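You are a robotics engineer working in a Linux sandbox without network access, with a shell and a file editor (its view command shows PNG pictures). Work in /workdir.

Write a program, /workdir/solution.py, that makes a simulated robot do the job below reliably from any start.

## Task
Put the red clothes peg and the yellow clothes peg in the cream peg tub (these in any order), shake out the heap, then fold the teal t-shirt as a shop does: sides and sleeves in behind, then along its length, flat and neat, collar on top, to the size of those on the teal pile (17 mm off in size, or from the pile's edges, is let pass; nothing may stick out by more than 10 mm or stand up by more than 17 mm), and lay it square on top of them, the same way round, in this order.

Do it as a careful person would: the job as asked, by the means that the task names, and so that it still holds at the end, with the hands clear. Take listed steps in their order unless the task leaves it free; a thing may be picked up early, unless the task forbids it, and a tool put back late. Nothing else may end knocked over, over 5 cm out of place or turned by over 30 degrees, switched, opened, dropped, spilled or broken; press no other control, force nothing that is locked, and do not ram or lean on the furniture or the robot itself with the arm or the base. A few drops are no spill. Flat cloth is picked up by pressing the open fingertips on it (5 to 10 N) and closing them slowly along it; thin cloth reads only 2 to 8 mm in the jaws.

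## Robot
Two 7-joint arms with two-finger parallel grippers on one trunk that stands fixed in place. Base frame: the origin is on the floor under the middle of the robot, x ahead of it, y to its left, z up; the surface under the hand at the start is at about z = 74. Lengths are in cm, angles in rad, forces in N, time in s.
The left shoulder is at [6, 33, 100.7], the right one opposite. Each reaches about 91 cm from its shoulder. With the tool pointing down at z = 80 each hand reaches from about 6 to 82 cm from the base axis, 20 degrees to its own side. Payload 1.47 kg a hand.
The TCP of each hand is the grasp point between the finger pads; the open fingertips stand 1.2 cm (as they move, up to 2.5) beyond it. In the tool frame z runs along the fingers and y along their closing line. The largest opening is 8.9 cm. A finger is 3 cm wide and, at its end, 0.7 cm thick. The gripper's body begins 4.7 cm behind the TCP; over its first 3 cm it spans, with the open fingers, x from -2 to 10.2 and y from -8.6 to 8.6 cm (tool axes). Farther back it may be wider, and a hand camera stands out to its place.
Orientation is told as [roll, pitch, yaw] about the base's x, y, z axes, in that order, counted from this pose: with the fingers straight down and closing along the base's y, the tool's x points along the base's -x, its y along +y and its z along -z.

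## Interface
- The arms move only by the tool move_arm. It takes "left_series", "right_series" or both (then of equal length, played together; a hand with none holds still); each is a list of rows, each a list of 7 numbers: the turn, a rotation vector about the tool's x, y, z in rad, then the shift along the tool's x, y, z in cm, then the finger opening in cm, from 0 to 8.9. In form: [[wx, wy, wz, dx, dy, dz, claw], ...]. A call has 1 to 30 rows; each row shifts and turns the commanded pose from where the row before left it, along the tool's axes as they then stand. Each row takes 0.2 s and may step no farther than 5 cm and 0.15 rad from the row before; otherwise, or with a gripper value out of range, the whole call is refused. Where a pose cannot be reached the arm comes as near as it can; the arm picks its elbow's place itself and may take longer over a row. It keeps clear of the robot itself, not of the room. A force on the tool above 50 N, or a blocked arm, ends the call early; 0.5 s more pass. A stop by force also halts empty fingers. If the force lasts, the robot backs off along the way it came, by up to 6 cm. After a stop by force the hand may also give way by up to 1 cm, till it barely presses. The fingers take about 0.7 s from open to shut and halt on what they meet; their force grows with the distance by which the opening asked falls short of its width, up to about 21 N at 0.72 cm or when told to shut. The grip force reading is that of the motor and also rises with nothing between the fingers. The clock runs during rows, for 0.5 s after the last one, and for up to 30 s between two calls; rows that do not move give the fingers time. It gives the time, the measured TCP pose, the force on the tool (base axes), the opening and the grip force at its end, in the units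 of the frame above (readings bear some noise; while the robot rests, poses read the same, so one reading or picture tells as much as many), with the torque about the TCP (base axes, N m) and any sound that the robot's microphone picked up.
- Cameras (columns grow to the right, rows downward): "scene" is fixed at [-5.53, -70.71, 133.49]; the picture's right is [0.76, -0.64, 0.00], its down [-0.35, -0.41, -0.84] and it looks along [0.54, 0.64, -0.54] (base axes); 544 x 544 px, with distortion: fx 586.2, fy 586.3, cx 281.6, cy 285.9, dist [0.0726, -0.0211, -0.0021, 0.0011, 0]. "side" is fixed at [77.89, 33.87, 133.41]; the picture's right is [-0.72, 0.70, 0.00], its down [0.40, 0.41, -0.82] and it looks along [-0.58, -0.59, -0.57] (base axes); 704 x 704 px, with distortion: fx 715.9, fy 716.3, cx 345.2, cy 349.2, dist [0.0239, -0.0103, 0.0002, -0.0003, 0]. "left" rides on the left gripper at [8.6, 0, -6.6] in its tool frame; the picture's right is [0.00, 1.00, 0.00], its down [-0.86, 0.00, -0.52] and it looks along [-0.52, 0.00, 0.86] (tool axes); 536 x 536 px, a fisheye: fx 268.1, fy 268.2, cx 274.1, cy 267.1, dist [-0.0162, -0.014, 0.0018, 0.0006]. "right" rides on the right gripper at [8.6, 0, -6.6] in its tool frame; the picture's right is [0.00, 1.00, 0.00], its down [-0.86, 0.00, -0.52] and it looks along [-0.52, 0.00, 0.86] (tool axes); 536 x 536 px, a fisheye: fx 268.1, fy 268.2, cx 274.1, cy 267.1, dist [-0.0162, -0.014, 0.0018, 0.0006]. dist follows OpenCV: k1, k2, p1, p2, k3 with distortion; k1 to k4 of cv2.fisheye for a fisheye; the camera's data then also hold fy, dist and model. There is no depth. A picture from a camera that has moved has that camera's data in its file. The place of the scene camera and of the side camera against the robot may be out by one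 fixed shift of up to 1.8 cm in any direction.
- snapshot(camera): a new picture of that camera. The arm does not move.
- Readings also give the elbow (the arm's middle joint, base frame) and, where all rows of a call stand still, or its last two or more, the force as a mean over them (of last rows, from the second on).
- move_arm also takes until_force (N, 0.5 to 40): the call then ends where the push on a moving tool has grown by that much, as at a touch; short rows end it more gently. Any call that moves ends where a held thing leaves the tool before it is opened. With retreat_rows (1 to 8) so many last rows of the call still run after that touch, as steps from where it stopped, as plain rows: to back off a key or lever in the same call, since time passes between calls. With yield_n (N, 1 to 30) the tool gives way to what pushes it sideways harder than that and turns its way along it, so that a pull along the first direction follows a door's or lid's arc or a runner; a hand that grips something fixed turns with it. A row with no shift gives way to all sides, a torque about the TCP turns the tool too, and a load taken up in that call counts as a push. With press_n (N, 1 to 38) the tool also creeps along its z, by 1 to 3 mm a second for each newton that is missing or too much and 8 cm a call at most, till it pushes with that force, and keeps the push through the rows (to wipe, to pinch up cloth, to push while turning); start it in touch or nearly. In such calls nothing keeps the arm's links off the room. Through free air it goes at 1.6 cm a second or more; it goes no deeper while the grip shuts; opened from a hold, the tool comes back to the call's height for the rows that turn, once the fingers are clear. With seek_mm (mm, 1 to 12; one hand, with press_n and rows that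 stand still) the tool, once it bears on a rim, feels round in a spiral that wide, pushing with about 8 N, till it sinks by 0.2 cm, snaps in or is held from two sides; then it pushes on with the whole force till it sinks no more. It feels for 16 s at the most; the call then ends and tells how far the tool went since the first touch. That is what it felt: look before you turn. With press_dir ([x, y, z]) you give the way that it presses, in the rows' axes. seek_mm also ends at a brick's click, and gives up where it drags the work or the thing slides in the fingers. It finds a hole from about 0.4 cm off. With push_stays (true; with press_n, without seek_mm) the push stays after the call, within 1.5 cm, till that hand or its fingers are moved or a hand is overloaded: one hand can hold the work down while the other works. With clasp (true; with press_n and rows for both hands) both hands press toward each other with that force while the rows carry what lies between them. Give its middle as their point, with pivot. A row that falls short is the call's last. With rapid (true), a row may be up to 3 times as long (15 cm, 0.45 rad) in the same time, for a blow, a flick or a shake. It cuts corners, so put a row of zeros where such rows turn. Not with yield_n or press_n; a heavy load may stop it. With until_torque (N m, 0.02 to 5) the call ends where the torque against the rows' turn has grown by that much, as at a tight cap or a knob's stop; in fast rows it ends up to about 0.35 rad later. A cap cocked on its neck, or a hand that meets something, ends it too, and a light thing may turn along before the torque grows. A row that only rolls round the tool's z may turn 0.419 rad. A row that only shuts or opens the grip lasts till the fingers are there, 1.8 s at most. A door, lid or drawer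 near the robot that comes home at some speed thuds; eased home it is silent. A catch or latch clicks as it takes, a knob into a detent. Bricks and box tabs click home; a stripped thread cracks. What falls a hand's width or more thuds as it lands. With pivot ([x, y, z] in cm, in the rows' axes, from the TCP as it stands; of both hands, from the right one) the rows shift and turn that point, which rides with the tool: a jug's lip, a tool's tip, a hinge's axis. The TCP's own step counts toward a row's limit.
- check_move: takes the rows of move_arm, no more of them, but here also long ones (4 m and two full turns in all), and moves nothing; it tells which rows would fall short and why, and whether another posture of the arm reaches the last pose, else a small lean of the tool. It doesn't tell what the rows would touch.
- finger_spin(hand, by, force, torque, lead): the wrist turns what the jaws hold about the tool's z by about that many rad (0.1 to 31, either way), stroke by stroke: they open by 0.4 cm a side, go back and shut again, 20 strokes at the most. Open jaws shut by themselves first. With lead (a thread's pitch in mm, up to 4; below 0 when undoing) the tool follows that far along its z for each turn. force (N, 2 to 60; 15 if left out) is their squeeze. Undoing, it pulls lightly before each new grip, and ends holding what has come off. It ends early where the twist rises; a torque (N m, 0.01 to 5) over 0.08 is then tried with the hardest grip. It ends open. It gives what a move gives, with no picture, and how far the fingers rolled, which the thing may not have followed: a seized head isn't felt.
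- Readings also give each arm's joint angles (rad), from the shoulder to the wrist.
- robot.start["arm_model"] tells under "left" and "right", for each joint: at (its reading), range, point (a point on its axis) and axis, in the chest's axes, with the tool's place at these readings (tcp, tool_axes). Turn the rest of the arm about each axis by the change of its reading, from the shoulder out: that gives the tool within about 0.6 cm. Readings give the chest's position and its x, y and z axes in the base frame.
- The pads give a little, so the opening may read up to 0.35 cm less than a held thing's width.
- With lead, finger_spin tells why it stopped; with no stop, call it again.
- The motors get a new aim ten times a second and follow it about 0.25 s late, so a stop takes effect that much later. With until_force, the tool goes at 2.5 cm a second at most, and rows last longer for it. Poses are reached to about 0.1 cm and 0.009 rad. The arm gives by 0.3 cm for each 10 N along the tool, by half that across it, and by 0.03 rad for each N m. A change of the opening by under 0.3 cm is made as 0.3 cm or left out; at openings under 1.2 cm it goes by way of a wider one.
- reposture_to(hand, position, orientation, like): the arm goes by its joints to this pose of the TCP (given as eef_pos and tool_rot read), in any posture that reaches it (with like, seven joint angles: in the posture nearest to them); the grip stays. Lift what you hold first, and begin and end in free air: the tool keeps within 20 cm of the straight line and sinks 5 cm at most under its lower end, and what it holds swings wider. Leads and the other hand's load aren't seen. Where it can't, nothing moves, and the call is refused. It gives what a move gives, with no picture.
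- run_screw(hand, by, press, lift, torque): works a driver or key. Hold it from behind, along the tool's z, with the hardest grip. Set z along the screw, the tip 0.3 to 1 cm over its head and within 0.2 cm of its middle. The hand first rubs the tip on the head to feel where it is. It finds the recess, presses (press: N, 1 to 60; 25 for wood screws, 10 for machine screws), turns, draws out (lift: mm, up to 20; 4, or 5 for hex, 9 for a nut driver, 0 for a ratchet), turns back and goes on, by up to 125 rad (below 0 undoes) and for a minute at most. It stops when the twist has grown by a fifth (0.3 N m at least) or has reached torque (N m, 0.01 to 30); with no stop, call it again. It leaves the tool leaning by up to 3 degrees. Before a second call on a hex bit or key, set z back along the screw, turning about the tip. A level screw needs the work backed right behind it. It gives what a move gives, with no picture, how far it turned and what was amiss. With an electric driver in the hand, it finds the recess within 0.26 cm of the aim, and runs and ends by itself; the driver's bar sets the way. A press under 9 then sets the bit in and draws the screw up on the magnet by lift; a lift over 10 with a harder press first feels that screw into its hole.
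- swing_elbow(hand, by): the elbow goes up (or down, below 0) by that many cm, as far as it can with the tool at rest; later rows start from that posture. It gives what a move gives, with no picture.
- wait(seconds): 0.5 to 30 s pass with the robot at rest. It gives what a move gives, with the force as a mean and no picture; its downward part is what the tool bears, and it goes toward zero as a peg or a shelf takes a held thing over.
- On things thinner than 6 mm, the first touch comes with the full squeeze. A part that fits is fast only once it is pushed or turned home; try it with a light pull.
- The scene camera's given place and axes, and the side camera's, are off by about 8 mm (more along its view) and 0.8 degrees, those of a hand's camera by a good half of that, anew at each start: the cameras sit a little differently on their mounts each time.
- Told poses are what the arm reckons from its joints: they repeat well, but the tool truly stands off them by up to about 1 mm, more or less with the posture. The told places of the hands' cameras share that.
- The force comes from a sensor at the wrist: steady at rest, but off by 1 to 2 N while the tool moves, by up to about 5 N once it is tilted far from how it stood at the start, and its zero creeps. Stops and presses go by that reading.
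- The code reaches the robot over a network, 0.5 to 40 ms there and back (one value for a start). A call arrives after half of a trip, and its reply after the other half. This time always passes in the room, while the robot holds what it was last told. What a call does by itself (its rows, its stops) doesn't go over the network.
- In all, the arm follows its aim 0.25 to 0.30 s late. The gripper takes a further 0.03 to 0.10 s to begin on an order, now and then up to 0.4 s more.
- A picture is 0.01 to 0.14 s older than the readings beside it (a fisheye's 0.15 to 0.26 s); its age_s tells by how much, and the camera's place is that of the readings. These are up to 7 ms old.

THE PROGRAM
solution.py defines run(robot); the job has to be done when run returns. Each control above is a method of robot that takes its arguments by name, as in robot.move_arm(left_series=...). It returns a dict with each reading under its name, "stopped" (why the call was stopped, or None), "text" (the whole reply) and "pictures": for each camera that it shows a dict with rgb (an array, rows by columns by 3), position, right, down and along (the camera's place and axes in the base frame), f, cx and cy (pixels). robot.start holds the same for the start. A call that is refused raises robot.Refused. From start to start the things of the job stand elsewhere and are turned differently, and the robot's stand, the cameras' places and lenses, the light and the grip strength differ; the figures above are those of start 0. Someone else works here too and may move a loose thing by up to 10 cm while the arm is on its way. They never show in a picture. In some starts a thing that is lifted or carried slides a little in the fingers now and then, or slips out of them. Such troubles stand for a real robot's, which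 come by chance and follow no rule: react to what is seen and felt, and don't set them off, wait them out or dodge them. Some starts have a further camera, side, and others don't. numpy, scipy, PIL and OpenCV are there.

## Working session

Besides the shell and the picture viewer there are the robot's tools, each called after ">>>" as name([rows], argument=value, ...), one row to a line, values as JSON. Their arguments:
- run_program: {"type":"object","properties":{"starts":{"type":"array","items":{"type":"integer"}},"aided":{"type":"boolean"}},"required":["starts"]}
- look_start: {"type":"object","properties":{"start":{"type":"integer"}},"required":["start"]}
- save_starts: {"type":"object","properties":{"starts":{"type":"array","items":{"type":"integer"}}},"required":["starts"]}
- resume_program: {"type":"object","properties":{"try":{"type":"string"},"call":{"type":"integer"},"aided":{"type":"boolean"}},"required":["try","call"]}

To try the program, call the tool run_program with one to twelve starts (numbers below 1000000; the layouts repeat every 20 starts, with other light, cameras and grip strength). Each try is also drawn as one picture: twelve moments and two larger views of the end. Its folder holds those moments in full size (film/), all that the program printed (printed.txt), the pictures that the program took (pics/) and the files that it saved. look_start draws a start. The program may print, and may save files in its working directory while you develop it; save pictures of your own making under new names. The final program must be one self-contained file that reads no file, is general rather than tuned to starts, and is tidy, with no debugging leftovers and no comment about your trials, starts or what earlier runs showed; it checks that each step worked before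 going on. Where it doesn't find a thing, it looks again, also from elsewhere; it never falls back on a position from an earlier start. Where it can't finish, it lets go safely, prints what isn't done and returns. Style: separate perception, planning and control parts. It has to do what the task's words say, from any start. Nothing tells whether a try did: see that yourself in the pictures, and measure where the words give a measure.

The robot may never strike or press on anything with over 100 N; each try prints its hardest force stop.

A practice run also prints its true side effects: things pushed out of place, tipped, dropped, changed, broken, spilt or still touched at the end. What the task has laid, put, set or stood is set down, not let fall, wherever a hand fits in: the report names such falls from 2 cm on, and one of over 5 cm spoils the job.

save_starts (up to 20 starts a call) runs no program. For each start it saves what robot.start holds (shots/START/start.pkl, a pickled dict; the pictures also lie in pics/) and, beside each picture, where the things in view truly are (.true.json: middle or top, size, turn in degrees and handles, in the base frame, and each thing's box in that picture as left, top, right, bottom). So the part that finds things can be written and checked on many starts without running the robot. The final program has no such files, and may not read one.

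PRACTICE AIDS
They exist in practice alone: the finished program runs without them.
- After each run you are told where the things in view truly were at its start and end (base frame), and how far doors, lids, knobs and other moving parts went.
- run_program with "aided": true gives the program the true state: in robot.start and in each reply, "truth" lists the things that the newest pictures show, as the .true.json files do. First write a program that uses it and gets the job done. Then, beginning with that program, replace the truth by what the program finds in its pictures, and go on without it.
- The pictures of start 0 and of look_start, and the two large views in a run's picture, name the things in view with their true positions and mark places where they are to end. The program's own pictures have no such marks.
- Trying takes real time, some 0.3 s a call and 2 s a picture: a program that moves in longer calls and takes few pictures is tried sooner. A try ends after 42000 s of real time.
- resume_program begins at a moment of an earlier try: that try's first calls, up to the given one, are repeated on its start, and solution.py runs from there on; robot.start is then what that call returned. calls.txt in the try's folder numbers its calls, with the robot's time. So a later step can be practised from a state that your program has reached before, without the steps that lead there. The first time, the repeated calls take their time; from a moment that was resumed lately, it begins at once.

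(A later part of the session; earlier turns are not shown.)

```bash
cd /workdir; cat src/p6_control.py src/p7_job.py
```

```text
# ---------------------------------------------------------------------------
# Control
# ---------------------------------------------------------------------------

MOST_ROWS = 30
BRISK, STEADY, GENTLE = 34.0, 19.0, 11.0
PINCH_TRIES = 3


class Arms:
    """Moves the hands, and keeps the poses that they were last told."""

    def __init__(self, robot):
        self.robot, self.reading = robot, robot.start
        self.aim = {}
        for hand in HANDS:
            roll = SIDE[hand] * self.reading[hand + "_joint angles"][6]
            self.aim[hand] = self.measured(hand, azimuth(hand, self.reading[hand + "_eef_pos"]) + PI + roll, self.gap(hand))

    def measured(self, hand, near_yaw, opening):
        axes = Rotation.from_euler("xyz", self.reading[hand + "_tool_rot"]).as_matrix() @ POINTING_DOWN
        return Pose.of_tool(np.array(self.reading[hand + "_eef_pos"], float), axes, near_yaw, opening)

    def gap(self, hand):
        return self.reading[hand + "_finger_gap"]

    def holding(self):
        return [hand for hand in HANDS if self.aim[hand].opening == 0 and self.gap(hand) > 0.08]

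    def play(self, paths, **options):
        """Plays one pose a row; tells whether the hands got to the end."""
        scale = 3 if options.get("rapid") else 1
        paths = in_short_steps({hand: [self.aim[hand], *path] for hand, path in paths.items()}, 4.9 * scale, 0.145 * scale)
        for first in range(0, len(next(iter(paths.values()))), MOST_ROWS):
            parts = {hand: [self.aim[hand], *path[first:first + MOST_ROWS]] for hand, path in paths.items()}
            self.reading = self.robot.move_arm(**{hand + "_series": rows_along(part) for hand, part in parts.items()}, **options)
            if not all([self._note_end(hand, part, "press_n" in options) for hand, part in parts.items()]):
                return False
        return True

    def _note_end(self, hand, path, pressed):
        end = path[-1]
        now = self.measured(hand, end.yaw, end.opening)
        off = np.abs(np.subtract(now, end))
        cut_short = self.reading["stopped"] or "out of reach" in self.reading["text"]
        if cut_short or off[:2 if pressed else 3].max() > 1.2 or off[3:6].max() > 0.08:
            nearest = min(path, key=lambda pose: distance(pose[:3], now[:3]))
            self.aim[hand] = self.measured(hand, nearest.yaw, end.opening)
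            return False
        if pressed:
            end = end.but(z=now.z - 0.3)
        elif distance(path[-2][:3], end[:3]) < 1.6:
            end = end.but(at=now.at, z=now.z)
        self.aim[hand] = end
        return True

    def glide(self, goals, speed=BRISK):
        """Goes smoothly to a pose, or through a list of poses, for each hand named."""
        routes = {hand: [goal] if isinstance(goal, Pose) else goal for hand, goal in goals.items()}
        routes = {hand: [self.aim[hand]] + [within_reach(hand, pose) for pose in route] for hand, route in routes.items()}
        return self.play(eased(routes, speed), rapid=True)

    def reach(self, goals, speed=BRISK):
        if not self.glide(goals, speed):
            raise Mishap("a hand did not get to its place")

    def check_grip(self, hands, arrived=True):
        if not arrived or set(hands) - set(self.holding()):
            raise Mishap("the grip was lost or the way was blocked")

    def carry(self, goals, speed=STEADY):
        self.check_grip(goals, self.glide(goals, speed))

    def settle_elbow(self, hand):
        """Sets the elbow upright again; left to itself it drifts toward the trunk or a joint's end."""
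        aim = self.aim[hand]
        toward = azimuth(hand, aim.at)
        if abs(self.reading[hand + "_joint angles"][2]) > 0.3:
            like = [-SIDE[hand] * toward, 0, 0, 1.7, 0, 1.5, SIDE[hand] * (aim.yaw - toward - PI)]
            with suppress(self.robot.Refused):
                self.reading = self.robot.reposture_to(hand=hand, position=self.reading[hand + "_eef_pos"],
                                                       orientation=self.reading[hand + "_tool_rot"], like=list(map(float, like)))
                self.aim[hand] = self.measured(hand, aim.yaw, aim.opening)

    def lower_to_touch(self, hand, z, force):
        start = self.aim[hand]
        self.play({hand: straight(start, start.but(z=z), int((start.z - z) / 0.35) + 1)}, until_force=force)

    def set_opening(self, hands, opening):
        self.play({hand: [self.aim[hand].but(opening=opening)] for hand in hands})

    def pinch(self, starts, pinches):
        """Presses the open fingertips on the cloth and shuts them along it; a hand that gets too little tries farther in."""
        routes = {hand: [pose.moved(pinches[hand].bite.way_in * pinches[hand].sweep, 8), pose.moved(up=3), pose]
                  for hand, pose in starts.items()}
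        for tries in range(1, PINCH_TRIES + 1):
            self.reach(routes)
            if not self.play({hand: closing_path(self.aim[hand], pinches[hand]) for hand in routes}, press_n=6):
                self.set_opening(routes, 0)
            again = {hand: pose.moved(tries * (0.9 * pinches[hand].sweep - 0.5 * pinches[hand].camera))
                     for hand, pose in starts.items() if self.gap(hand) <= pinches[hand].bite.least_gap}
            if not again:
                return
            routes = {hand: [starts[hand].moved(up=3), pose.moved(up=3), pose] for hand, pose in again.items()}
        raise Mishap("the cloth could not be pinched")

    def stroke(self, way, heights, length):
        self.play({hand: stroke_path(hand, self.aim[hand], way, height, length) for hand, height in heights.items()}, rapid=True)

    def let_go(self, hands=HANDS):
        """Opens where the hands are and rises clear."""
        opened = {hand: self.aim[hand].but(opening=max(self.aim[hand].opening, 3.5)) for hand in hands}
        self.play({hand: [pose.moved(up=up) for up in (0.02, 0.04, 1, 4, 8)] for hand, pose in opened.items()})


class Cameras:
    """The hands' cameras, with their mount errors taken out once these are known."""

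    def __init__(self, robot, arms):
        self.robot, self.arms = robot, arms
        self.mounts = {hand: np.zeros(6) for hand in HANDS}

    def picture(self, hand):
        return Picture(self.robot.snapshot(camera=hand)["pictures"][hand], self.mounts[hand], self.arms.gap(hand))

    def calibrate(self, hand, shots):
        self.mounts[hand] = calibrate_mount(shots)


# ---------------------------------------------------------------------------
# The job
# ---------------------------------------------------------------------------

PEG_SLOTS = {"red": 1.6, "yellow": -1.6}
PEG_TRIES, SPREAD_TRIES, FOLD_TRIES = 5, 16, 3
SURVEY_MIDDLE = {LEFT: np.array([45.0, 0.0, 0.0]), RIGHT: np.array([44.0, -48.0, 0.0])}
SURVEY_VIEWS = (((0, -5, 108), 0.5 * PI, 0), ((8, 0, 116), PI, 0), ((2, 5, 108), PI, 0.5), ((0, 7, 111), 1.45 * PI, 0))
PARKED_LEFT = Pose.of((42, 18), 109.5, PI, opening=WIDE)
SIDE_STROKE = 2
PAT_PLACES = (-8.6, -3.6, 1.4, 6.0)
MOST_OVERHANG = 1.4


class Job:
    """The steps of the job. Each looks at its result, and raises Mishap or Unfinished if that is not right."""

    def __init__(self, robot):
        self.arms = Arms(robot)
        self.cameras = Cameras(robot, self.arms)
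        self.board = self.board_home = self.workspace = None
        self.on_pile = False

    # Looking

    def survey(self, first_shots):
        """Calibrates both hand cameras from several sides and finds the board."""
        shots = {hand: [first_shots[hand]] for hand in HANDS}
        for offset, yaw, lean in SURVEY_VIEWS:
            self.arms.glide({hand: Pose.of_camera(SURVEY_MIDDLE[hand] + offset, yaw, lean * AHEAD) for hand in HANDS})
            for hand in HANDS:
                shots[hand].append(self.cameras.picture(hand).data)
        for hand in HANDS:
            self.cameras.calibrate(hand, shots[hand])
        self.look_at_board()
        self.board_home = self.board

    def rise_to(self, goals):
        self.arms.glide({hand: [self.arms.aim[hand].but(z=max(self.arms.aim[hand].z, 88)), goal] for hand, goal in goals.items()})

    def views_of_board(self):
        """Pictures of the board and what is on it: from above, then from other places."""
        middle = np.array([*(self.board.origin if self.board else SURVEY_MIDDLE[RIGHT][:2]), 0])
        for offset, yaw in (((6, 0, 112), PI), ((8, 10, 120), PI), ((0, -6, 114), 0.6 * PI)):
            self.rise_to({LEFT: PARKED_LEFT, RIGHT: Pose.of_camera(middle + offset, yaw)})
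            yield self.cameras.picture(RIGHT)

    def search(self, name, find):
        for picture in self.views_of_board():
            found = find(picture)
            if found is not None:
                return found, picture
        raise Unfinished(f"the {name} was not found")

    def look_at_board(self):
        self.board, picture = self.search("board", find_board)
        return picture

    def look_at_pile(self, top=PILE_TOP):
        def find(picture):
            return find_pile(picture, self.board, top)

        return find(self.look_at_board()) or self.search("pile", find)[0]

    def trace_pile(self, pile, top):
        pictures = []
        for pose in corner_views(pile):
            self.rise_to({RIGHT: pose})
            pictures.append(self.cameras.picture(RIGHT))
        return pile_outline(pictures, pile, top)

    def look_at_shirt(self):
        y = self.workspace.lane.world([45, 0])[1] if self.workspace else 0.0
        for x, z in ((45, 109.5), (40, 120)):
            self.rise_to({hand: Pose.of((x, y + SIDE[hand] * 13), z, PI, opening=WIDE) for hand in HANDS})
            for hand in HANDS:
                self.arms.settle_elbow(hand)
            pictures = [self.cameras.picture(hand) for hand in HANDS]
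            self.workspace = Workspace(self.board, find_basin(pictures[0]))
            with suppress(Mishap):
                return Silhouette(pictures, self.board)
        raise Unfinished("the shirt was not found")

    # The pegs

    def put_pegs_away(self):
        """Puts in the tub each peg that is not seen there."""
        for colour in PEG_SLOTS:
            self.put_peg_away(colour)

    def put_peg_away(self, colour):
        for tries_left in range(PEG_TRIES, -1, -1):
            tub, picture = self.search("peg tub", find_tub)
            if peg_in_tub(picture, tub, colour):
                return
            if not tries_left:
                raise Unfinished(f"the {colour} peg is not in the tub")
            peg = find_peg(picture, colour) or self.search(f"{colour} peg", lambda picture: find_peg(picture, colour))[0]
            try:
                self.pick_peg(peg, colour)
                self.set_peg_down(PEG_SLOTS[colour])
            except Mishap:
                self.release_peg()

    def pick_peg(self, peg, colour):
        def over(place):
            return Pose.of(place.origin, 85.5, PI + wrapped(place.angle, PI), opening=3.6)

        floor = BOARD_TOP if (np.abs(self.board.local(peg.origin)) < BOARD_HALF).all() else TABLE
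        self.arms.reach({RIGHT: over(peg)})
        close_up = find_peg(self.cameras.picture(RIGHT), colour, floor)
        if close_up is None or distance(close_up.origin, peg.origin) > 3:
            raise Mishap("the peg has been moved")
        self.arms.reach({RIGHT: [over(close_up).but(z=82), over(close_up).but(z=floor + 2.6)]}, STEADY)
        self.arms.lower_to_touch(RIGHT, floor + 0.23, 6)
        self.arms.set_opening([RIGHT], 0)
        self.arms.carry({RIGHT: self.arms.aim[RIGHT].but(z=82.5)})

    def set_peg_down(self, slot):
        tub = find_tub(self.cameras.picture(RIGHT))
        for place in ((-6, 0), (-10, -5)):
            if tub is None:
                self.arms.carry({RIGHT: Pose.of(self.board.world((0, 10)) + place, 88, PI)})
                tub = find_tub(self.cameras.picture(RIGHT))
        if tub is None:
            raise Mishap("the peg tub is not in view")
        tub = Place(tub.origin, wrapped(tub.angle, PI / 2))
        above = Pose.of(tub.world([0, slot]), BOARD_TOP + TUB_HEIGHT + 1.6, PI + tub.angle)
        self.arms.carry({RIGHT: above})
        self.arms.carry({RIGHT: above.but(z=BOARD_TOP + 2.2)}, GENTLE)
        self.arms.lower_to_touch(RIGHT, BOARD_TOP + 0.2, 3)
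        self.arms.set_opening([RIGHT], 2.4)
        self.arms.glide({RIGHT: self.arms.aim[RIGHT].but(z=86)}, STEADY)

    def release_peg(self):
        """After a mishap with a peg: sets it down if it is still held, and lets go."""
        if self.arms.holding():
            self.arms.lower_to_touch(RIGHT, TABLE + 0.2, 3)
            self.arms.let_go([RIGHT])

    # Spreading the shirt out

    def spread_out(self):
        """Takes the shirt up and lays it out until it lies flat on its face, hem far; gives its outline and frame."""
        shakes = lays = 0
        for _ in range(SPREAD_TRIES):
            seen = self.look_at_shirt()
            lying = seen.lying()
            if ready_to_fold(lying, self.workspace.lane):
                return seen, lying.place
            pinches = hem_pinches(lying.hem, lying.face_up) if lying and lays < 3 else {}
            try:
                if pinches and all(self.workspace.can_pinch(pinch.at) for pinch in pinches.values()):
                    shakes, lays = 0, lays + 1
                    self.lay_by_hem(self.turn_round(pinches) if hands_would_cross(pinches) else pinches)
                else:
                    shakes, lays = shakes + 1, 0
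                    spread_wide = box_around(seen.outline)[2] > 21
                    self.shake_out(end_pinches(seen, self.workspace, shakes % 3 == 0 or (shakes % 3 == 2 and spread_wide)))
            except Mishap:
                self.put_down()
        raise Unfinished("the shirt would not lie flat")

    def take_up(self, pinches, lane, along, z, widest=np.inf):
        starts, hold = self.workspace.plan_hold(pinches, lane)
        self.arms.pinch(starts, pinches)
        hold = hold._replace(span=min(distance(self.arms.aim[LEFT].at, self.arms.aim[RIGHT].at), widest))
        self.arms.carry(hold.lift_route(self.arms.aim, along, z))
        return hold

    def lay_down(self, hold, route):
        self.arms.carry(hold.route(*route))
        self.arms.stroke(hold.lane.along, dict.fromkeys(HANDS, 0.8), 3)

    def shake_out(self, pinches):
        """Shakes the shirt while it hangs slack, draws it taut, and lays it down toward the robot."""
        hold = self.take_up(pinches, self.workspace.lane, 42, 113, widest=30)
        hold = hold._replace(span=max(hold.span, 26))
        jerks = hold.route(*[(45, 124), (45, 124), (41, 113), (41, 113)] * 3)
        self.arms.check_grip(HANDS, self.arms.play(jerks, rapid=True))
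        taut, rows = hold._replace(span=46), int((46 - hold.span) / 0.7) + 1
        self.arms.play({hand: straight(self.arms.aim[hand], taut.pose(hand, 41, 113), rows) for hand in HANDS}, until_force=3)
        self.arms.check_grip(HANDS)
        hold = hold._replace(span=distance(self.arms.aim[LEFT].at, self.arms.aim[RIGHT].at) - 1.0)
        self.arms.carry(hold.route((43, 113), (60, 113), (62, 107), (45, 87.5), (28, 75.6)), 21)
        self.arms.let_go()

    def lay_by_hem(self, pinches):
        hold = self.take_up(pinches, self.workspace.lane, 16, 118.6)
        self.lay_down(hold, [(18, 115.6), (30, 108.6), (HEM_AT - 5.5, 76.6), (HEM_AT - 2, 74.9)])

    def turn_round(self, pinches):
        """Takes the hem with the hands changed over and puts it down crosswise; gives the pinches that can now be made."""
        lane = self.workspace.lane
        crosswise = Place(lane.world([47, 0]), lane.angle + PI / 2)
        hold = self.take_up(changed_over(pinches), crosswise, -4, 114)
        self.lay_down(hold, [(-9.5, 107), (-9.5, 95), (5, 76.6), (8, 74.9)])
        hem = self.look_at_shirt().hem()
        if hem is None or distance(hem.mean(0), crosswise.world([10, 0])) > 6:
            raise Mishap("the hem did not come down flat")
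        return hem_pinches(hem, face_up=True)

    def put_down(self):
        """After a mishap: lays what the hands still hold on the table and lets go."""
        aim, lane = self.arms.aim, self.workspace.lane
        lifted = [hand for hand in self.arms.holding() if aim[hand].z > 95 or self.on_pile]
        span = distance(aim[LEFT].at, aim[RIGHT].at)
        if len(lifted) == 2 and span > 18:
            hold = Hold(lane, min(span, 30), {hand: aim[hand].yaw for hand in HANDS})
            self.arms.glide(hold.route((55, 105), (30, 77)), STEADY)
        elif lifted:
            hand, other = HANDS if lifted == [LEFT] else HANDS[::-1]
            self.arms.let_go([other])
            self.rise_to({other: Pose.of((35, SIDE[other] * 50), 112, PI, opening=WIDE)})
            self.arms.glide({hand: [aim[hand].but(z=116), Pose.of(lane.world([62, -SIDE[hand] * 4]), 120, PI)]}, STEADY)
            self.arms.glide({hand: Pose.of(lane.world([28, SIDE[hand] * 10]), 76, PI)}, STEADY)
            self.on_pile = False
        self.arms.let_go()

    # Folding and stacking

    def fold_over(self, folds, rows, stroke):
        pinches = {hand: fold.pinch for hand, fold in folds.items()}
        self.arms.pinch(self.workspace.pinch_poses(pinches), pinches)
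        paths = {hand: fold_path(hand, self.arms.aim[hand], fold, rows) for hand, fold in folds.items()}
        if not self.arms.play(paths, rapid=True):
            self.arms.glide({hand: path[-1].but(lean=UPRIGHT) for hand, path in paths.items()}, GENTLE)
        self.arms.stroke(pinches[LEFT].sweep, {hand: fold.height for hand, fold in folds.items()}, stroke)
        return self.look_at_shirt()

    def fold(self, seen, shirt):
        for side in (-1, 1):
            seen = self.fold_over(side_fold(seen, shirt, side), 10, SIDE_STROKE)
            if any(abs(max(side * seen.extent(shirt, 1, *band)) - CREASE) > 2.0 for band in ((4, 16), (24, 36))):
                raise Mishap("a side did not fold in straight")
        seen = self.fold_over(length_fold(seen, shirt), 14, 5)
        if not packet_is_neat(seen, shirt):
            raise Mishap("the shirt did not fold in half neatly")
        return seen

    def stack(self, seen, shirt):
        """Lays the folded shirt on the pile and pats it flat; tells whether it lies square."""
        pile = self.look_at_pile()
        self.push_board(board_shift(self.board, pile.place, seen))
        pile = self.look_at_pile()
        pile = squared_up(pile, self.trace_pile(pile, PILE_TOP))
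        self.carry_packet(self.look_at_shirt(), shirt, pile.place)
        self.pat_flat(pile.place)
        return overhang(self.trace_pile(pile, STACK_TOP), pile) < MOST_OVERHANG

    def carry_packet(self, seen, shirt, pile):
        packet, length = packet_frame(seen, shirt)
        pinches = packet_pinches(seen, packet, length / 2 - GRIP_FROM_COLLAR)
        self.arms.pinch(self.workspace.pinch_poses(pinches), pinches)
        left, right = (self.arms.aim[hand].at for hand in HANDS)
        span, grip = distance(left, right), Place((left + right) / 2, packet.angle)
        release = Place(pile.world(packet.local(grip.origin)), pile.angle)
        self.arms.carry(packet_route(grip, span, LIFTING), 13)
        self.arms.carry(packet_route(release, span, STACKING[:1]), 13)
        self.on_pile = True
        self.arms.carry(packet_route(release, span, STACKING[1:]), GENTLE)
        self.arms.play({hand: leaving_path(self.arms.aim[hand], SIDE[hand] * pile.across) for hand in HANDS})

    def pat_flat(self, pile):
        paths = [pat_path(pile, along) for along in PAT_PLACES]
        self.rise_to({LEFT: PARKED_LEFT, RIGHT: paths[0][0]})
        for path in paths:
            if not self.arms.play({RIGHT: path}):
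                self.arms.let_go([RIGHT])

    def take_off_pile(self):
        """Takes the shirt back to the table by its crease."""
        pile = self.look_at_pile(STACK_TOP)
        place = pile.place
        pinch = Pinch(place.world([3.2 - pile.length / 2, 0]), place.along, -place.across, Bite(5.0), PILE_TOP + 0.6)
        self.arms.pinch({RIGHT: pinch_pose(RIGHT, pinch, pinch.camera)}, {RIGHT: pinch})
        self.arms.carry({RIGHT: [self.arms.aim[RIGHT].moved(place.along * along, up) for along, up in ((3, 8), (10, 22), (10, 38))]})
        self.put_down()

    def push_board(self, shift):
        if abs(shift @ self.board.across) > 1.0:
            down, along, up = push_route(self.board, shift)
            self.arms.glide({RIGHT: down})
            self.arms.glide({RIGHT: along}, 7)
            self.arms.glide({RIGHT: up})

    def put_board_back(self):
        for _ in range(3):
            along, across = self.board.local(self.board_home.origin)
            if abs(across) < 1.5 and abs(along) < 4.0:
                return
            self.push_board(self.board_home.origin - self.board.origin)
            self.look_at_board()
        raise Unfinished("the board is not back in its place")

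    def fold_and_stack(self):
        for _ in range(FOLD_TRIES):
            try:
                if self.on_pile:
                    self.take_off_pile()
                seen, shirt = self.spread_out()
                if self.stack(self.fold(seen, shirt), shirt):
                    return
            except Mishap:
                self.put_down()
            finally:
                self.put_board_back()
        raise Unfinished("the shirt does not lie square on the pile" if self.on_pile else "the shirt is not folded and on the pile")


def run(robot):
    job = Job(robot)
    try:
        job.survey(robot.start["pictures"])
        job.put_pegs_away()
        job.fold_and_stack()
        job.put_pegs_away()
    except (Unfinished, Mishap, robot.Refused) as trouble:
        job.arms.let_go()
        print("Not done:", trouble)
```

```bash
cd /workdir; for s in 132 120; do echo == $s; cut -c1-330 runs/025_start$s/log.txt | grep -v "^   >" | sed -n 1,60p; done
```

```text
== 132
VAR 2.7 0 0.1 0.55 (-8.6, -3.6, 1.4, 6.0)
#1 t=3.6 rt=10 n=15 look_at_board L[42.0, 18.0, 112.0] F[-0.2, -0.3, -0.1] g8.88 e[3, 33, 130] R[41.4, -48.0, 105.4] F[-0.1, 0.0, 0.1] g8.88 e[3, -29, 130]  
#2 snap right look_at_board {'own_corners': [[55.2, -6.5, 74.2], [49.7, -7.1, 74.1], [44.5, 2.9, 74.1], [54.1, -14.8, 74.1]], 'neck': [39.5, -4.6, 74.4], 'lies_open': 0.2, 'top_z': 83.8}
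#3 t=5.8 rt=5 n=6 look_at_shirt L[45.0, 12.9, 111.9] F[-0.2, -0.1, 0.1] g8.88 e[7, 32, 130] R[44.9, -13.0, 112.0] F[-0.1, 0.0, 0.0] g8.88 e[6, -28, 130]  
#4 t=7.7 rt=5 reposture right [-0.524, -0.206, 0.878, 1.735, 0.159, 1.539, 0.34] -> [0.449, -0.119, 0.024, 1.735, 0.002, 1.532, 0.475] [7.49, -32.07, 130.41] [-0.04  0.   -0.06]
#5 snap left look_at_shirt 
#6 snap right look_at_shirt {'own_corners': [[55.2, -6.5, 74.2], [49.7, -7.1, 74.1], [44.5, 2.9, 74.1], [54.1, -14.8, 74.1]], 'neck': [39.5, -4.6, 74.4], 'lies_open': 0.2, 'top_z': 83.8}
lane Place(origin=array([ 0., -2.]), angle=np.float64(0.0))
#7 t=10.6 rt=10 n=10 fold/fold_over L[26.1, 5.0, 76.8] F[-0.6, -0.1, 0.4] g4.92 j[0.3,0.0,0.7,2.7,-0.2,0.3,2.7] R[26.2, -9.0, 76.8] F[-0.3, -0.1, 0.4] g4.97 j[0.3,-0.1,0.6,2.9,-0.1,0.3,2.5]  
#8 t=12.1 rt=5 n=7 fold/fold_over L[24.8, 4.9, 76.4] F[-17.4, 2.8, 15.4] g1.92 j[0.3,0.0,0.7,2.7,-0.2,0.4,2.8] R[24.8, -8.9, 76.4] F[-18.2, -0.1, 12.8] g1.92 j[0.4,-0.1,0.6,2.9,-0.1,0.3,2.6] press_n=6 stopped in row 5 (right hand): the force on the tool passed its limit at 63 N (the reading stops so far: 1, the hardest at 63 N
#9 t=13.0 rt=4 n=1 fold/fold_over L[24.6, 5.0, 76.4] F[-20.6, 1.8, 14.5] g1.51 j[0.3,0.0,0.7,2.7,-0.2,0.4,2.7] R[24.6, -9.0, 76.5] F[-26.4, -3.1, 22.2] g1.2 j[0.4,-0.1,0.6,2.9,-0.0,0.3,2.5]  stops so far: 1, the hardest at 63 N
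#10 t=13.9 rt=3 n=15 fold/fold_over L[27.0, 5.0, 83.2] F[-0.5, -0.4, -0.4] g0.0 j[0.3,-0.2,0.7,2.6,0.2,0.7,2.3] R[27.1, -9.0, 83.2] F[-0.3, -0.2, -0.1] g0.0 j[0.4,-0.3,0.5,2.7,0.2,0.7,2.2] stopped in row 2 (left hand): the held thing left the tool; the commanded pose is now the  stops so far: 1, the hardest at 63 N
#11 t=18.5 rt=80 n=20 fold/fold_over L[70.2, 5.0, 78.6] F[-0.4, -0.3, 0.0] g0.0 j[0.3,1.1,0.3,0.9,-0.3,1.2,2.1] R[70.3, -8.9, 78.6] F[-0.6, 0.4, 0.4] g0.0 j[0.3,1.0,0.2,1.1,-0.2,1.1,2.0]  stops so far: 1, the hardest at 63 N
#12 t=20.8 rt=63 n=8 fold/fold_over L[77.0, 5.2, 86.9] F[-0.1, -0.3, 0.1] g2.47 j[0.3,1.2,0.3,0.6,-0.3,1.2,2.0] R[77.1, -9.1, 86.7] F[-0.2, -0.5, 0.4] g2.47 j[0.3,1.2,0.2,0.6,-0.2,1.3,1.9]  stops so far: 1, the hardest at 63 N
#13 t=23.4 rt=20 n=10 fold_over/look_at_shirt L[45.0, 11.0, 112.0] F[-0.3, -0.4, 0.2] g8.76 j[-0.2,-0.1,0.6,1.7,0.1,1.5,0.5] R[45.0, -15.0, 111.9] F[0.0, -0.1, 0.2] g8.71 j[-0.0,-0.2,0.4,1.8,0.1,1.5,0.4]  stops so far: 1, the hardest at 63 N
#14 t=24.9 rt=5 reposture left [-0.159, -0.112, 0.621, 1.702, 0.068, 1.529, 0.459] -> [0.483, -0.086, 0.024, 1.698, 0.007, 1.531, 0.511] [8.29, 31.61, 130.3] [ 0.04 -0.01  0.01]
#15 t=26.3 rt=3 reposture right [-0.038, -0.169, 0.417, 1.77, 0.07, 1.525, 0.37] -> [0.408, -0.154, 0.019, 1.772, 0.003, 1.524, 0.428] [6.59, -32.59, 130.5] [-0.03 -0.04  0.01]
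#16 snap left fold_over/look_at_shirt 
#17 snap right fold_over/look_at_shirt {'own_corners': [[69.7, -6.7, 74.2], [65.9, -7.1, 75.9], [56.6, -9.5, 75.5], [73.4, -15.9, 74.1]], 'neck': [57.6, -13.1, 74.4], 'lies_open': 0.23, 'top_z': 80.4}
#18 t=29.1 rt=5 n=6 look_at_pile/look_at_board L[41.9, 18.0, 111.9] F[-0.2, -0.3, -0.1] g8.76 e[3, 35, 130] R[44.3, -52.4, 105.4] F[0.3, -0.1, 0.2] g8.71 e[5, -36, 130]  stops so far: 1, the hardest at 63 N
#19 snap right look_at_pile/look_at_board {'own_corners': [[69.7, -6.7, 74.2], [65.9, -7.1, 75.9], [56.6, -9.5, 75.5], [73.4, -15.9, 74.1]], 'neck': [57.6, -13.1, 74.4], 'lies_open': 0.23, 'top_z': 80.4}
#20 t=32.0 rt=5 n=10 stack/push_board R[46.7, -72.8, 75.4] F[0.1, 0.0, 0.1] g8.71 e[27, -42, 120]  stops so far: 1, the hardest at 63 N
#21 t=36.0 rt=22 n=17 stack/push_board R[43.5, -49.8, 75.6] F[0.6, -2.7, 0.2] g8.71 e[19, -33, 127]  stops so far: 1, the hardest at 63 N
#22 t=37.2 rt=6 n=3 stack/push_board R[43.3, -51.7, 91.4] F[-0.1, 0.0, 0.2] g8.71 e[6, -37, 130]  stops so far: 1, the hardest at 63 N
#23 t=40.1 rt=9 n=8 look_at_pile/look_at_board L[42.0, 18.0, 111.9] F[-0.1, -0.4, -0.2] g8.76 e[3, 34, 130] R[44.3, -52.5, 105.3] F[0.2, 0.0, 0.0] g8.71 e[3, -40, 129]  stops so far: 1, the hardest at 63 N
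#24 snap right look_at_pile/look_at_board {'own_corners': [[69.7, -6.7, 74.2], [65.9, -7.1, 75.9], [56.6, -9.5, 75.5], [73.4, -15.9, 74.1]], 'neck': [57.6, -13.1, 74.4], 'lies_open': 0.23, 'top_z': 80.4}
#25 t=42.7 rt=6 n=8 trace_pile/trace_pile R[32.4, -38.0, 101.4] F[0.2, 0.9, 0.5] g8.71 e[-10, -37, 125]  stops so far: 1, the hardest at 63 N
#26 snap right trace_pile/trace_pile {'own_corners': [[69.7, -6.7, 74.2], [65.9, -7.1, 75.9], [56.6, -9.5, 75.5], [73.4, -15.9, 74.1]], 'neck': [57.6, -13.1, 74.4], 'lies_open': 0.23, 'top_z': 80.4}
#27 t=44.9 rt=7 n=8 trace_pile/trace_pile R[46.4, -28.5, 101.4] F[0.3, 0.1, -0.1] g8.71 e[5, -37, 130]  stops so far: 1, the hardest at 63 N
#28 snap right trace_pile/trace_pile {'own_corners': [[69.7, -6.7, 74.2], [65.9, -7.1, 75.9], [56.6, -9.5, 75.5], [73.4, -15.9, 74.1]], 'neck': [57.6, -13.1, 74.4], 'lies_open': 0.23, 'top_z': 80.4}
#29 t=46.2 rt=3 n=3 stack/look_at_shirt L[45.0, 11.0, 112.0] F[0.1, -0.6, -0.1] g8.76 e[8, 32, 130] R[45.0, -14.9, 112.0] F[0.1, -0.1, -0.1] g8.71 e[7, -34, 130]  stops so far: 1, the hardest at 63 N
#30 snap left stack/look_at_shirt 
#31 snap right stack/look_at_shirt {'own_corners': [[69.7, -6.7, 74.2], [65.9, -7.1, 75.9], [56.6, -9.5, 75.5], [73.4, -15.9, 74.1]], 'neck': [57.6, -13.1, 74.4], 'lies_open': 0.23, 'top_z': 80.4}
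#32 t=48.6 rt=21 n=7 carry_packet/carry_packet L[63.4, 7.2, 77.0] F[0.1, -0.1, -0.1] g4.44 j[0.4,0.7,0.0,1.6,0.3,0.7,0.2] R[63.6, -11.5, 77.3] F[-1.4, -2.0, 6.4] g4.39 j[0.5,0.7,-0.3,1.7,0.5,0.8,-0.1]  stops so far: 1, the hardest at 63 N
#33 t=51.3 rt=146 n=8 carry_packet/carry_packet L[63.4, 5.9, 76.6] F[0.3, -0.5, -1.0] g0.0 j[0.1,0.8,0.3,1.7,0.6,0.7,-0.2] R[63.5, -10.3, 77.4] F[0.1, -0.9, 3.8] g1.01 j[0.3,0.7,-0.1,1.7,0.9,0.8,-0.4] press_n=6  stops so far: 1, the hardest at 63 N
#34 t=54.6 rt=124 n=14 carry_packet/carry_packet L[52.4, 5.9, 100.7] F[0.7, -1.2, -1.4] g0.0 j[-0.5,0.1,0.8,2.1,1.1,1.0,-1.7] R[52.3, -10.1, 100.6] F[-0.4, -0.3, 1.1] g0.96 j[-0.0,0.1,0.1,2.1,1.1,1.2,-1.8]  stops so far: 1, the hardest at 63 N
#37 t=58.6 rt=105 n=16 carry_packet/carry_packet L[31.6, -29.7, 101.4] F[0.9, -0.9, -1.3] g0.0 j[0.4,0.4,0.9,1.9,0.8,0.1,-1.1] R[31.2, -45.8, 101.3] F[-0.5, -0.3, 1.1] g0.96 j[-0.5,-0.1,-0.5,2.2,0.5,1.8,-2.3]  stops so far: 1, the hardest at 63 N
#40 t=62.4 rt=219 n=16 carry_packet/carry_packet L[48.6, -29.8, 82.5] F[0.1, -0.8, -0.8] g0.0 j[0.9,0.9,0.1,1.3,0.6,0.6,0.4] R[48.4, -46.4, 82.8] F[-2.5, -0.3, 7.0] g0.96 j[-0.2,0.4,-0.4,2.0,0.7,1.2,-1.0]  stops so far: 1, the hardest at 63 N
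#43 t=64.5 rt=122 n=6 carry_packet/carry_packet L[48.6, -26.7, 93.9] F[0.0, -0.5, -0.9] g4.99 j[0.9,0.7,0.0,1.4,0.6,0.7,0.5] R[48.2, -49.4, 94.1] F[-0.3, 0.1, 1.2] g5.04 j[-0.2,0.2,-0.4,1.9,0.6,1.5,-0.8]  stops so far: 1, the hardest at 63 N
#46 t=66.9 rt=22 n=8 carry_packet/look_at_board L[42.0, 18.0, 112.0] F[0.1, -0.4, 0.0] g8.81 j[0.7,-0.3,-0.3,1.9,-0.1,1.5,0.5] R[41.5, -31.4, 105.2] F[0.1, 0.0, 0.1] g8.81 j[0.0,-0.4,0.0,2.2,0.0,1.4,0.0]  stops so far: 1, the hardest at 63 N
#47 snap right carry_packet/look_at_board {'own_corners': [[37.0, -28.1, 79.9], [37.4, -33.8, 79.9], [41.6, -46.6, 83.6], [39.0, -40.0, 83.8]], 'neck': [42.4, -45.7, 81.5], 'lies_open': 0.19, 'top_z': 85.0}
#48 t=69.4 rt=9 n=8 trace_pile/trace_pile R[31.8, -38.0, 101.4] F[0.1, -0.1, 0.1] g8.81 j[-0.4,-0.8,0.1,2.5,0.1,1.4,1.3]  stops so far: 1, the hardest at 63 N
#49 snap right trace_pile/trace_pile {'own_corners': [[37.0, -28.1, 79.9], [37.4, -33.8, 79.9], [41.6, -46.6, 83.6], [39.0, -40.0, 83.8]], 'neck': [42.4, -45.7, 81.5], 'lies_open': 0.19, 'top_z': 85.0}
#50 t=71.6 rt=8 n=8 trace_pile/trace_pile R[46.0, -29.0, 101.5] F[0.2, 0.0, 0.2] g8.81 j[-0.0,-0.3,0.1,2.2,0.0,1.2,0.1]  stops so far: 1, the hardest at 63 N
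#51 snap right trace_pile/trace_pile {'own_corners': [[37.0, -28.1, 79.9], [37.4, -33.8, 79.9], [41.6, -46.6, 83.6], [39.0, -40.0, 83.8]], 'neck': [42.4, -45.7, 81.5], 'lies_open': 0.19, 'top_z': 85.0}
BEFORE PATS 3.3546021338100758
#52 t=72.9 rt=5 n=3 stack/pat_flat L[42.0, 17.9, 112.0] F[-0.2, -0.4, 0.0] g8.81 e[4, 36, 130] R[34.5, -32.9, 86.9] F[-0.2, -0.1, 0.4] g4.56 e[-4, -32, 129]  stops so far: 1, the hardest at 63 N
#53 t=76.5 rt=105 n=15 stack/pat_flat R[34.4, -42.3, 86.9] F[0.2, 0.1, -0.1] g4.51 e[-2, -32, 129]  stops so far: 1, the hardest at 63 N
#54 snap right stack/pat_flat {'own_corners': [[36.5, -27.8, 80.0], [37.3, -33.8, 79.6], [41.6, -46.6, 83.7], [38.8, -39.8, 83.6]], 'neck': [42.4, -45.7, 81.5], 'lies_open': 0.2, 'top_z': 85.0}
TIMEOUT
END 1220
== 120
VAR 2.2 0 0.1 0.55 (6.0, 1.4, -3.6, -8.6)
#1 t=3.6 rt=9 n=15 look_at_board L[42.0, 18.0, 112.0] F[0.0, 0.1, -0.1] g8.88 e[3, 33, 130] R[41.4, -48.0, 105.4] F[0.1, 0.2, 0.1] g8.88 e[3, -29, 130]  
#2 snap right look_at_board {'own_corners': [[37.8, -0.5, 74.2], [43.3, 0.1, 74.1], [48.5, -9.9, 74.1], [38.9, 7.8, 74.1]], 'neck': [53.5, -2.4, 74.4], 'lies_open': 0.2, 'top_z': 83.8}
#3 t=6.4 rt=8 n=6 look_at_shirt L[45.1, 13.0, 112.0] F[-0.2, 0.4, 0.2] g8.88 e[7, 32, 130] R[45.0, -13.1, 112.0] F[-0.1, 0.1, 0.1] g8.88 e[6, -28, 130]  
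#4 t=8.3 rt=7 reposture right [-0.482, -0.19, 0.845, 1.731, 0.143, 1.539, 0.353] -> [0.48, -0.119, -0.01, 1.733, 0.003, 1.531, 0.471] [7.59, -32.31, 130.39] [-0.01 -0.05  0.  ]
#5 snap left look_at_shirt 
#6 snap right look_at_shirt {'own_corners': [[37.8, -0.5, 74.2], [43.3, 0.1, 74.1], [48.5, -9.9, 74.1], [38.9, 7.8, 74.1]], 'neck': [53.5, -2.4, 74.4], 'lies_open': 0.2, 'top_z': 83.8}
lane Place(origin=array([ 0., -2.]), angle=np.float64(0.0))
#7 t=11.1 rt=7 n=10 fold/fold_over L[26.0, 5.0, 76.8] F[0.2, 0.1, 0.0] g4.85 j[0.3,0.0,0.7,2.7,-0.2,0.4,2.7] R[26.3, -9.1, 76.6] F[0.0, 0.1, 0.2] g4.87 j[0.4,-0.1,0.5,2.9,-0.1,0.3,2.6]  
#8 t=12.5 rt=4 n=7 fold/fold_over L[26.5, 4.8, 76.7] F[0.5, 0.5, 0.0] g1.37 j[0.3,0.0,0.7,2.7,-0.3,0.3,2.8] R[26.9, -8.8, 76.6] F[0.5, 0.1, 0.2] g2.57 j[0.4,-0.1,0.5,2.8,-0.1,0.3,2.6] press_n=6 stopped in row 5 (right hand): the force on the tool passed its limit at 57 N (the reading stops so far: 1, the hardest at 57 N
#9 t=14.4 rt=7 n=1 fold/fold_over L[26.5, 4.8, 76.7] F[0.1, 0.3, -0.1] g0.0 j[0.3,0.0,0.7,2.7,-0.3,0.3,2.8] R[26.8, -8.8, 76.7] F[-0.1, -0.2, 0.1] g0.0 j[0.4,-0.1,0.5,2.8,-0.1,0.3,2.6]  stops so far: 1, the hardest at 57 N
#10 t=18.2 rt=13 n=15 fold/fold_over L[68.5, 4.9, 78.6] F[-0.2, 0.4, -0.3] g0.0 j[0.2,1.1,0.3,0.9,-0.2,1.2,2.0] R[68.3, -9.0, 78.9] F[-0.2, 0.0, 0.4] g0.0 j[0.3,1.1,0.1,0.9,-0.0,1.4,1.9]  stops so far: 1, the hardest at 57 N
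#11 t=20.4 rt=6 n=8 fold/fold_over L[75.1, 5.0, 86.7] F[0.3, 0.5, -0.1] g2.52 j[0.3,1.1,0.2,0.7,-0.2,1.2,2.0] R[74.8, -9.0, 86.7] F[-0.4, -0.3, -0.2] g2.47 j[0.3,1.0,0.1,0.8,-0.1,1.2,1.9]  stops so far: 1, the hardest at 57 N
#12 t=22.9 rt=6 n=9 fold_over/look_at_shirt L[45.0, 11.1, 112.0] F[-0.2, 0.4, 0.0] g8.76 j[-0.1,-0.1,0.5,1.7,0.1,1.5,0.5] R[44.7, -15.0, 111.7] F[0.2, 0.0, 0.0] g8.69 j[0.2,-0.2,0.2,1.8,0.0,1.5,0.4]  stops so far: 1, the hardest at 57 N
#13 t=24.3 rt=4 reposture left [-0.073, -0.112, 0.541, 1.709, 0.059, 1.525, 0.463] -> [0.463, -0.093, 0.045, 1.707, 0.005, 1.525, 0.508] [8.2, 31.7, 130.4] [ 0.07 -0.03 -0.01]
#14 snap left fold_over/look_at_shirt 
#15 snap right fold_over/look_at_shirt {'own_corners': [[37.8, -0.5, 74.2], [43.3, 0.1, 74.1], [48.5, -9.9, 74.1], [38.9, 7.8, 74.1]], 'neck': [53.5, -2.4, 74.4], 'lies_open': 0.2, 'top_z': 83.8}
#16 t=26.8 rt=7 n=5 look_at_pile/look_at_board L[42.0, 18.0, 112.0] F[-0.1, 0.3, -0.1] g8.76 e[3, 34, 130] R[41.6, -45.7, 105.4] F[-0.1, -0.1, 0.0] g8.69 e[1, -33, 130]  stops so far: 1, the hardest at 57 N
#17 snap right look_at_pile/look_at_board {'own_corners': [[37.8, -0.5, 74.2], [43.3, 0.1, 74.1], [48.5, -9.9, 74.1], [38.9, 7.8, 74.1]], 'neck': [53.5, -2.4, 74.4], 'lies_open': 0.2, 'top_z': 83.8}
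#18 t=30.5 rt=10 n=10 stack/push_board R[44.0, -66.4, 75.4] F[-0.1, 0.0, 0.3] g8.69 e[22, -42, 124]  stops so far: 1, the hardest at 57 N
#19 t=33.4 rt=17 n=12 stack/push_board R[43.4, -49.8, 75.5] F[0.0, -3.2, 0.2] g8.69 e[18, -36, 128]  stops so far: 1, the hardest at 57 N
#20 t=34.6 rt=5 n=3 stack/push_board R[43.2, -51.8, 91.4] F[-0.1, 0.0, -0.3] g8.69 e[7, -35, 130]  stops so far: 1, the hardest at 57 N
#21 t=36.7 rt=7 n=8 look_at_pile/look_at_board L[42.0, 18.0, 112.0] F[-0.3, 0.4, -0.1] g8.76 e[3, 34, 130] R[41.4, -45.8, 105.4] F[-0.1, 0.0, 0.0] g8.69 e[0, -35, 130]  stops so far: 1, the hardest at 57 N
#22 snap right look_at_pile/look_at_board {'own_corners': [[37.8, -0.5, 74.2], [43.3, 0.1, 74.1], [48.5, -9.9, 74.1], [38.9, 7.8, 74.1]], 'neck': [53.5, -2.4, 74.4], 'lies_open': 0.2, 'top_z': 83.8}
#23 t=39.2 rt=7 n=8 trace_pile/trace_pile R[31.9, -38.2, 101.4] F[0.2, 0.0, 0.1] g8.69 e[-10, -29, 125]  stops so far: 1, the hardest at 57 N
#24 snap right trace_pile/trace_pile {'own_corners': [[37.8, -0.5, 74.2], [43.3, 0.1, 74.1], [48.5, -9.9, 74.1], [38.9, 7.8, 74.1]], 'neck': [53.5, -2.4, 74.4], 'lies_open': 0.2, 'top_z': 83.8}
#25 t=41.3 rt=7 n=8 trace_pile/trace_pile R[46.0, -28.1, 101.4] F[-0.3, 0.2, 0.1] g8.69 e[4, -34, 130]  stops so far: 1, the hardest at 57 N
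#26 snap right trace_pile/trace_pile {'own_corners': [[37.8, -0.5, 74.2], [43.3, 0.1, 74.1], [48.5, -9.9, 74.1], [38.9, 7.8, 74.1]], 'neck': [53.5, -2.4, 74.4], 'lies_open': 0.2, 'top_z': 83.8}
#27 t=42.6 rt=4 n=3 stack/look_at_shirt L[45.0, 10.9, 112.0] F[0.1, 0.2, 0.0] g8.76 e[8, 32, 130] R[44.9, -15.0, 112.0] F[0.2, -0.2, -0.1] g8.69 e[6, -32, 130]  stops so far: 1, the hardest at 57 N
#28 snap left stack/look_at_shirt 
#29 snap right stack/look_at_shirt {'own_corners': [[37.8, -0.5, 74.2], [43.3, 0.1, 74.1], [48.5, -9.9, 74.1], [38.9, 7.8, 74.1]], 'neck': [53.5, -2.4, 74.4], 'lies_open': 0.2, 'top_z': 83.8}
#30 t=44.7 rt=6 n=7 carry_packet/carry_packet L[63.5, 7.6, 77.0] F[-0.5, -0.2, 2.2] g4.01 j[0.3,0.7,0.0,1.6,0.3,0.7,0.1] R[63.5, -11.7, 77.0] F[0.0, 0.1, 0.2] g4.01 j[0.2,0.7,0.1,1.7,0.2,0.7,0.1]  stops so far: 1, the hardest at 57 N
#31 t=46.9 rt=8 n=8 carry_packet/carry_packet L[63.4, 6.3, 76.7] F[-0.2, 0.2, 0.4] g0.0 j[0.1,0.8,0.3,1.7,0.6,0.7,-0.2] R[63.5, -10.4, 76.7] F[-0.1, -0.1, -0.1] g0.0 j[-0.1,0.7,0.4,1.7,0.5,0.6,-0.2] press_n=6  stops so far: 1, the hardest at 57 N
#32 t=50.2 rt=12 n=14 carry_packet/carry_packet L[52.4, 6.3, 100.7] F[0.3, 0.0, 0.4] g0.0 j[-0.5,0.1,0.7,2.1,1.1,1.0,-1.7] R[52.4, -10.4, 100.6] F[-0.1, 0.3, -0.7] g0.0 j[-0.8,0.1,1.0,2.1,1.0,1.1,-1.8]  stops so far: 1, the hardest at 57 N
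#33 t=54.1 rt=17 n=17 carry_packet/carry_packet L[31.3, -29.5, 101.3] F[0.1, -0.1, 0.5] g0.0 j[0.4,0.4,0.9,1.9,0.9,0.1,-1.1] R[31.1, -46.5, 101.3] F[-0.2, 0.3, -0.3] g0.0 j[-1.2,-0.1,0.3,2.2,0.5,1.9,-2.4]  stops so far: 1, the hardest at 57 N
#34 t=57.9 rt=16 n=16 carry_packet/carry_packet L[48.3, -29.4, 82.6] F[-0.1, 0.1, 0.4] g0.0 j[0.9,0.9,0.0,1.3,0.7,0.5,0.4] R[48.4, -46.8, 82.6] F[-0.2, 0.1, 0.0] g0.0 j[-0.9,0.4,0.4,2.1,0.4,1.1,-0.8]  stops so far: 1, the hardest at 57 N
#35 t=60.4 rt=6 n=6 carry_packet/carry_packet L[48.3, -26.4, 94.0] F[-0.1, -0.1, 0.1] g5.04 j[0.9,0.6,0.0,1.4,0.6,0.7,0.5] R[48.3, -49.8, 94.0] F[-0.2, 0.1, 0.0] g5.04 j[-0.9,0.2,0.3,1.9,0.4,1.4,-0.7]  stops so far: 1, the hardest at 57 N
#38 t=63.3 rt=5 n=8 carry_packet/look_at_board L[42.1, 18.0, 112.0] F[0.0, 0.0, -0.4] g8.76 j[0.7,-0.3,-0.3,1.9,-0.1,1.5,0.5] R[41.1, -31.1, 105.4] F[0.0, -0.1, 0.1] g8.76 j[-0.7,-0.6,0.6,2.2,0.3,1.4,-0.3]  stops so far: 1, the hardest at 57 N
#39 snap right carry_packet/look_at_board {'own_corners': [[37.8, -0.5, 74.2], [43.3, 0.1, 74.1], [48.5, -9.9, 74.1], [38.9, 7.8, 74.1]], 'neck': [53.5, -2.4, 74.4], 'lies_open': 0.2, 'top_z': 83.8}
#40 t=65.7 rt=4 n=8 trace_pile/trace_pile R[31.5, -38.7, 101.3] F[0.1, 0.0, 0.1] g8.76 j[-1.1,-1.0,0.6,2.5,0.5,1.5,0.8]  stops so far: 1, the hardest at 57 N
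#41 snap right trace_pile/trace_pile {'own_corners': [[37.8, -0.5, 74.2], [43.3, 0.1, 74.1], [48.5, -9.9, 74.1], [38.9, 7.8, 74.1]], 'neck': [53.5, -2.4, 74.4], 'lies_open': 0.2, 'top_z': 83.8}
#42 t=67.9 rt=4 n=8 trace_pile/trace_pile R[45.8, -28.6, 101.5] F[0.1, 0.2, -0.1] g8.76 j[-0.8,-0.4,0.8,2.2,0.3,1.3,-0.2]  stops so far: 1, the hardest at 57 N
#43 snap right trace_pile/trace_pile {'own_corners': [[37.8, -0.5, 74.2], [43.3, 0.1, 74.1], [48.5, -9.9, 74.1], [38.9, 7.8, 74.1]], 'neck': [53.5, -2.4, 74.4], 'lies_open': 0.2, 'top_z': 83.8}
BEFORE PATS -0.6768897820188524
#44 t=69.1 rt=2 n=3 stack/pat_flat L[42.0, 18.0, 111.9] F[0.0, 0.2, 0.3] g8.76 e[4, 36, 130] R[49.0, -33.4, 87.1] F[-0.1, 0.1, 0.4] g4.51 e[11, -33, 130]  stops so far: 1, the hardest at 57 N
#45 t=72.7 rt=6 n=15 stack/pat_flat R[49.0, -42.9, 87.0] F[-0.2, -0.3, 0.0] g4.51 e[12, -36, 130]  stops so far: 1, the hardest at 57 N
#46 snap right stack/pat_flat {'own_corners': [[37.8, -0.5, 74.2], [43.3, 0.1, 74.1], [48.5, -9.9, 74.1], [38.9, 7.8, 74.1]], 'neck': [53.5, -2.4, 74.4], 'lies_open': 0.2, 'top_z': 83.8}
#47 t=76.6 rt=10 n=17 stack/pat_flat R[44.4, -42.8, 87.0] F[-0.1, 0.0, 0.0] g4.51 e[9, -30, 130]  stops so far: 1, the hardest at 57 N
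#48 snap right stack/pat_flat {'own_corners': [[37.8, -0.5, 74.2], [43.3, 0.1, 74.1], [48.5, -9.9, 74.1], [38.9, 7.8, 74.1]], 'neck': [53.5, -2.4, 74.4], 'lies_open': 0.2, 'top_z': 83.8}
#49 t=80.6 rt=10 n=17 stack/pat_flat R[39.4, -42.8, 86.9] F[-0.1, 0.1, -0.1] g4.51 e[6, -25, 130]  stops so far: 1, the hardest at 57 N
#50 snap right stack/pat_flat {'own_corners': [[37.8, -0.5, 74.2], [43.3, 0.1, 74.1], [48.5, -9.9, 74.1], [38.9, 7.8, 74.1]], 'neck': [53.5, -2.4, 74.4], 'lies_open': 0.2, 'top_z': 83.8}
#51 t=84.5 rt=8 n=17 stack/pat_flat R[34.3, -42.8, 86.9] F[-0.1, 0.0, -0.2] g4.51 e[2, -21, 128]  stops so far: 1, the hardest at 57 N
#52 snap right stack/pat_flat {'own_corners': [[37.8, -0.5, 74.2], [43.3, 0.1, 74.1], [48.5, -9.9, 74.1], [38.9, 7.8, 74.1]], 'neck': [53.5, -2.4, 74.4], 'lies_open': 0.2, 'top_z': 83.8}
#53 t=85.9 rt=3 n=4 pat_flat/look_at_board L[42.0, 18.0, 111.9] F[-0.5, 0.0, 0.2] g8.76 e[4, 36, 130] R[41.0, -31.4, 105.4] F[-0.1, -0.1, 0.0] g8.88 e[0, -20, 127]  stops so far: 1, the hardest at 57 N
#54 snap right pat_flat/look_at_board {'own_corners': [[37.8, -0.5, 74.2], [43.3, 0.1, 74.1], [48.5, -9.9, 74.1], [38.9, 7.8, 74.1]], 'neck': [53.5, -2.4, 74.4], 'lies_open': 0.2, 'top_z': 83.8}
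#55 t=88.3 rt=5 n=8 trace_pile/trace_pile R[31.5, -38.8, 101.3] F[-0.1, 0.1, 0.2] g8.88 e[2, -9, 118]  stops so far: 1, the hardest at 57 N
#56 snap right trace_pile/trace_pile {'own_corners': [[37.8, -0.5, 74.2], [43.3, 0.1, 74.1], [48.5, -9.9, 74.1], [38.9, 7.8, 74.1]], 'neck': [53.5, -2.4, 74.4], 'lies_open': 0.2, 'top_z': 83.8}
#57 t=90.5 rt=5 n=8 trace_pile/trace_pile R[45.8, -28.7, 101.5] F[-0.3, 0.0, 0.2] g8.88 e[4, -21, 128]  stops so far: 1, the hardest at 57 N
#58 snap right trace_pile/trace_pile {'own_corners': [[37.8, -0.5, 74.2], [43.3, 0.1, 74.1], [48.5, -9.9, 74.1], [38.9, 7.8, 74.1]], 'neck': [53.5, -2.4, 74.4], 'lies_open': 0.2, 'top_z': 83.8}
#59 t=91.7 rt=3 n=3 look_at_pile/look_at_board L[42.0, 18.1, 111.9] F[-0.5, 0.2, -0.1] g8.76 e[4, 36, 130] R[41.1, -31.1, 105.3] F[0.2, 0.1, -0.1] g8.88 e[0, -19, 126]  stops so far: 1, the hardest at 57 N
```

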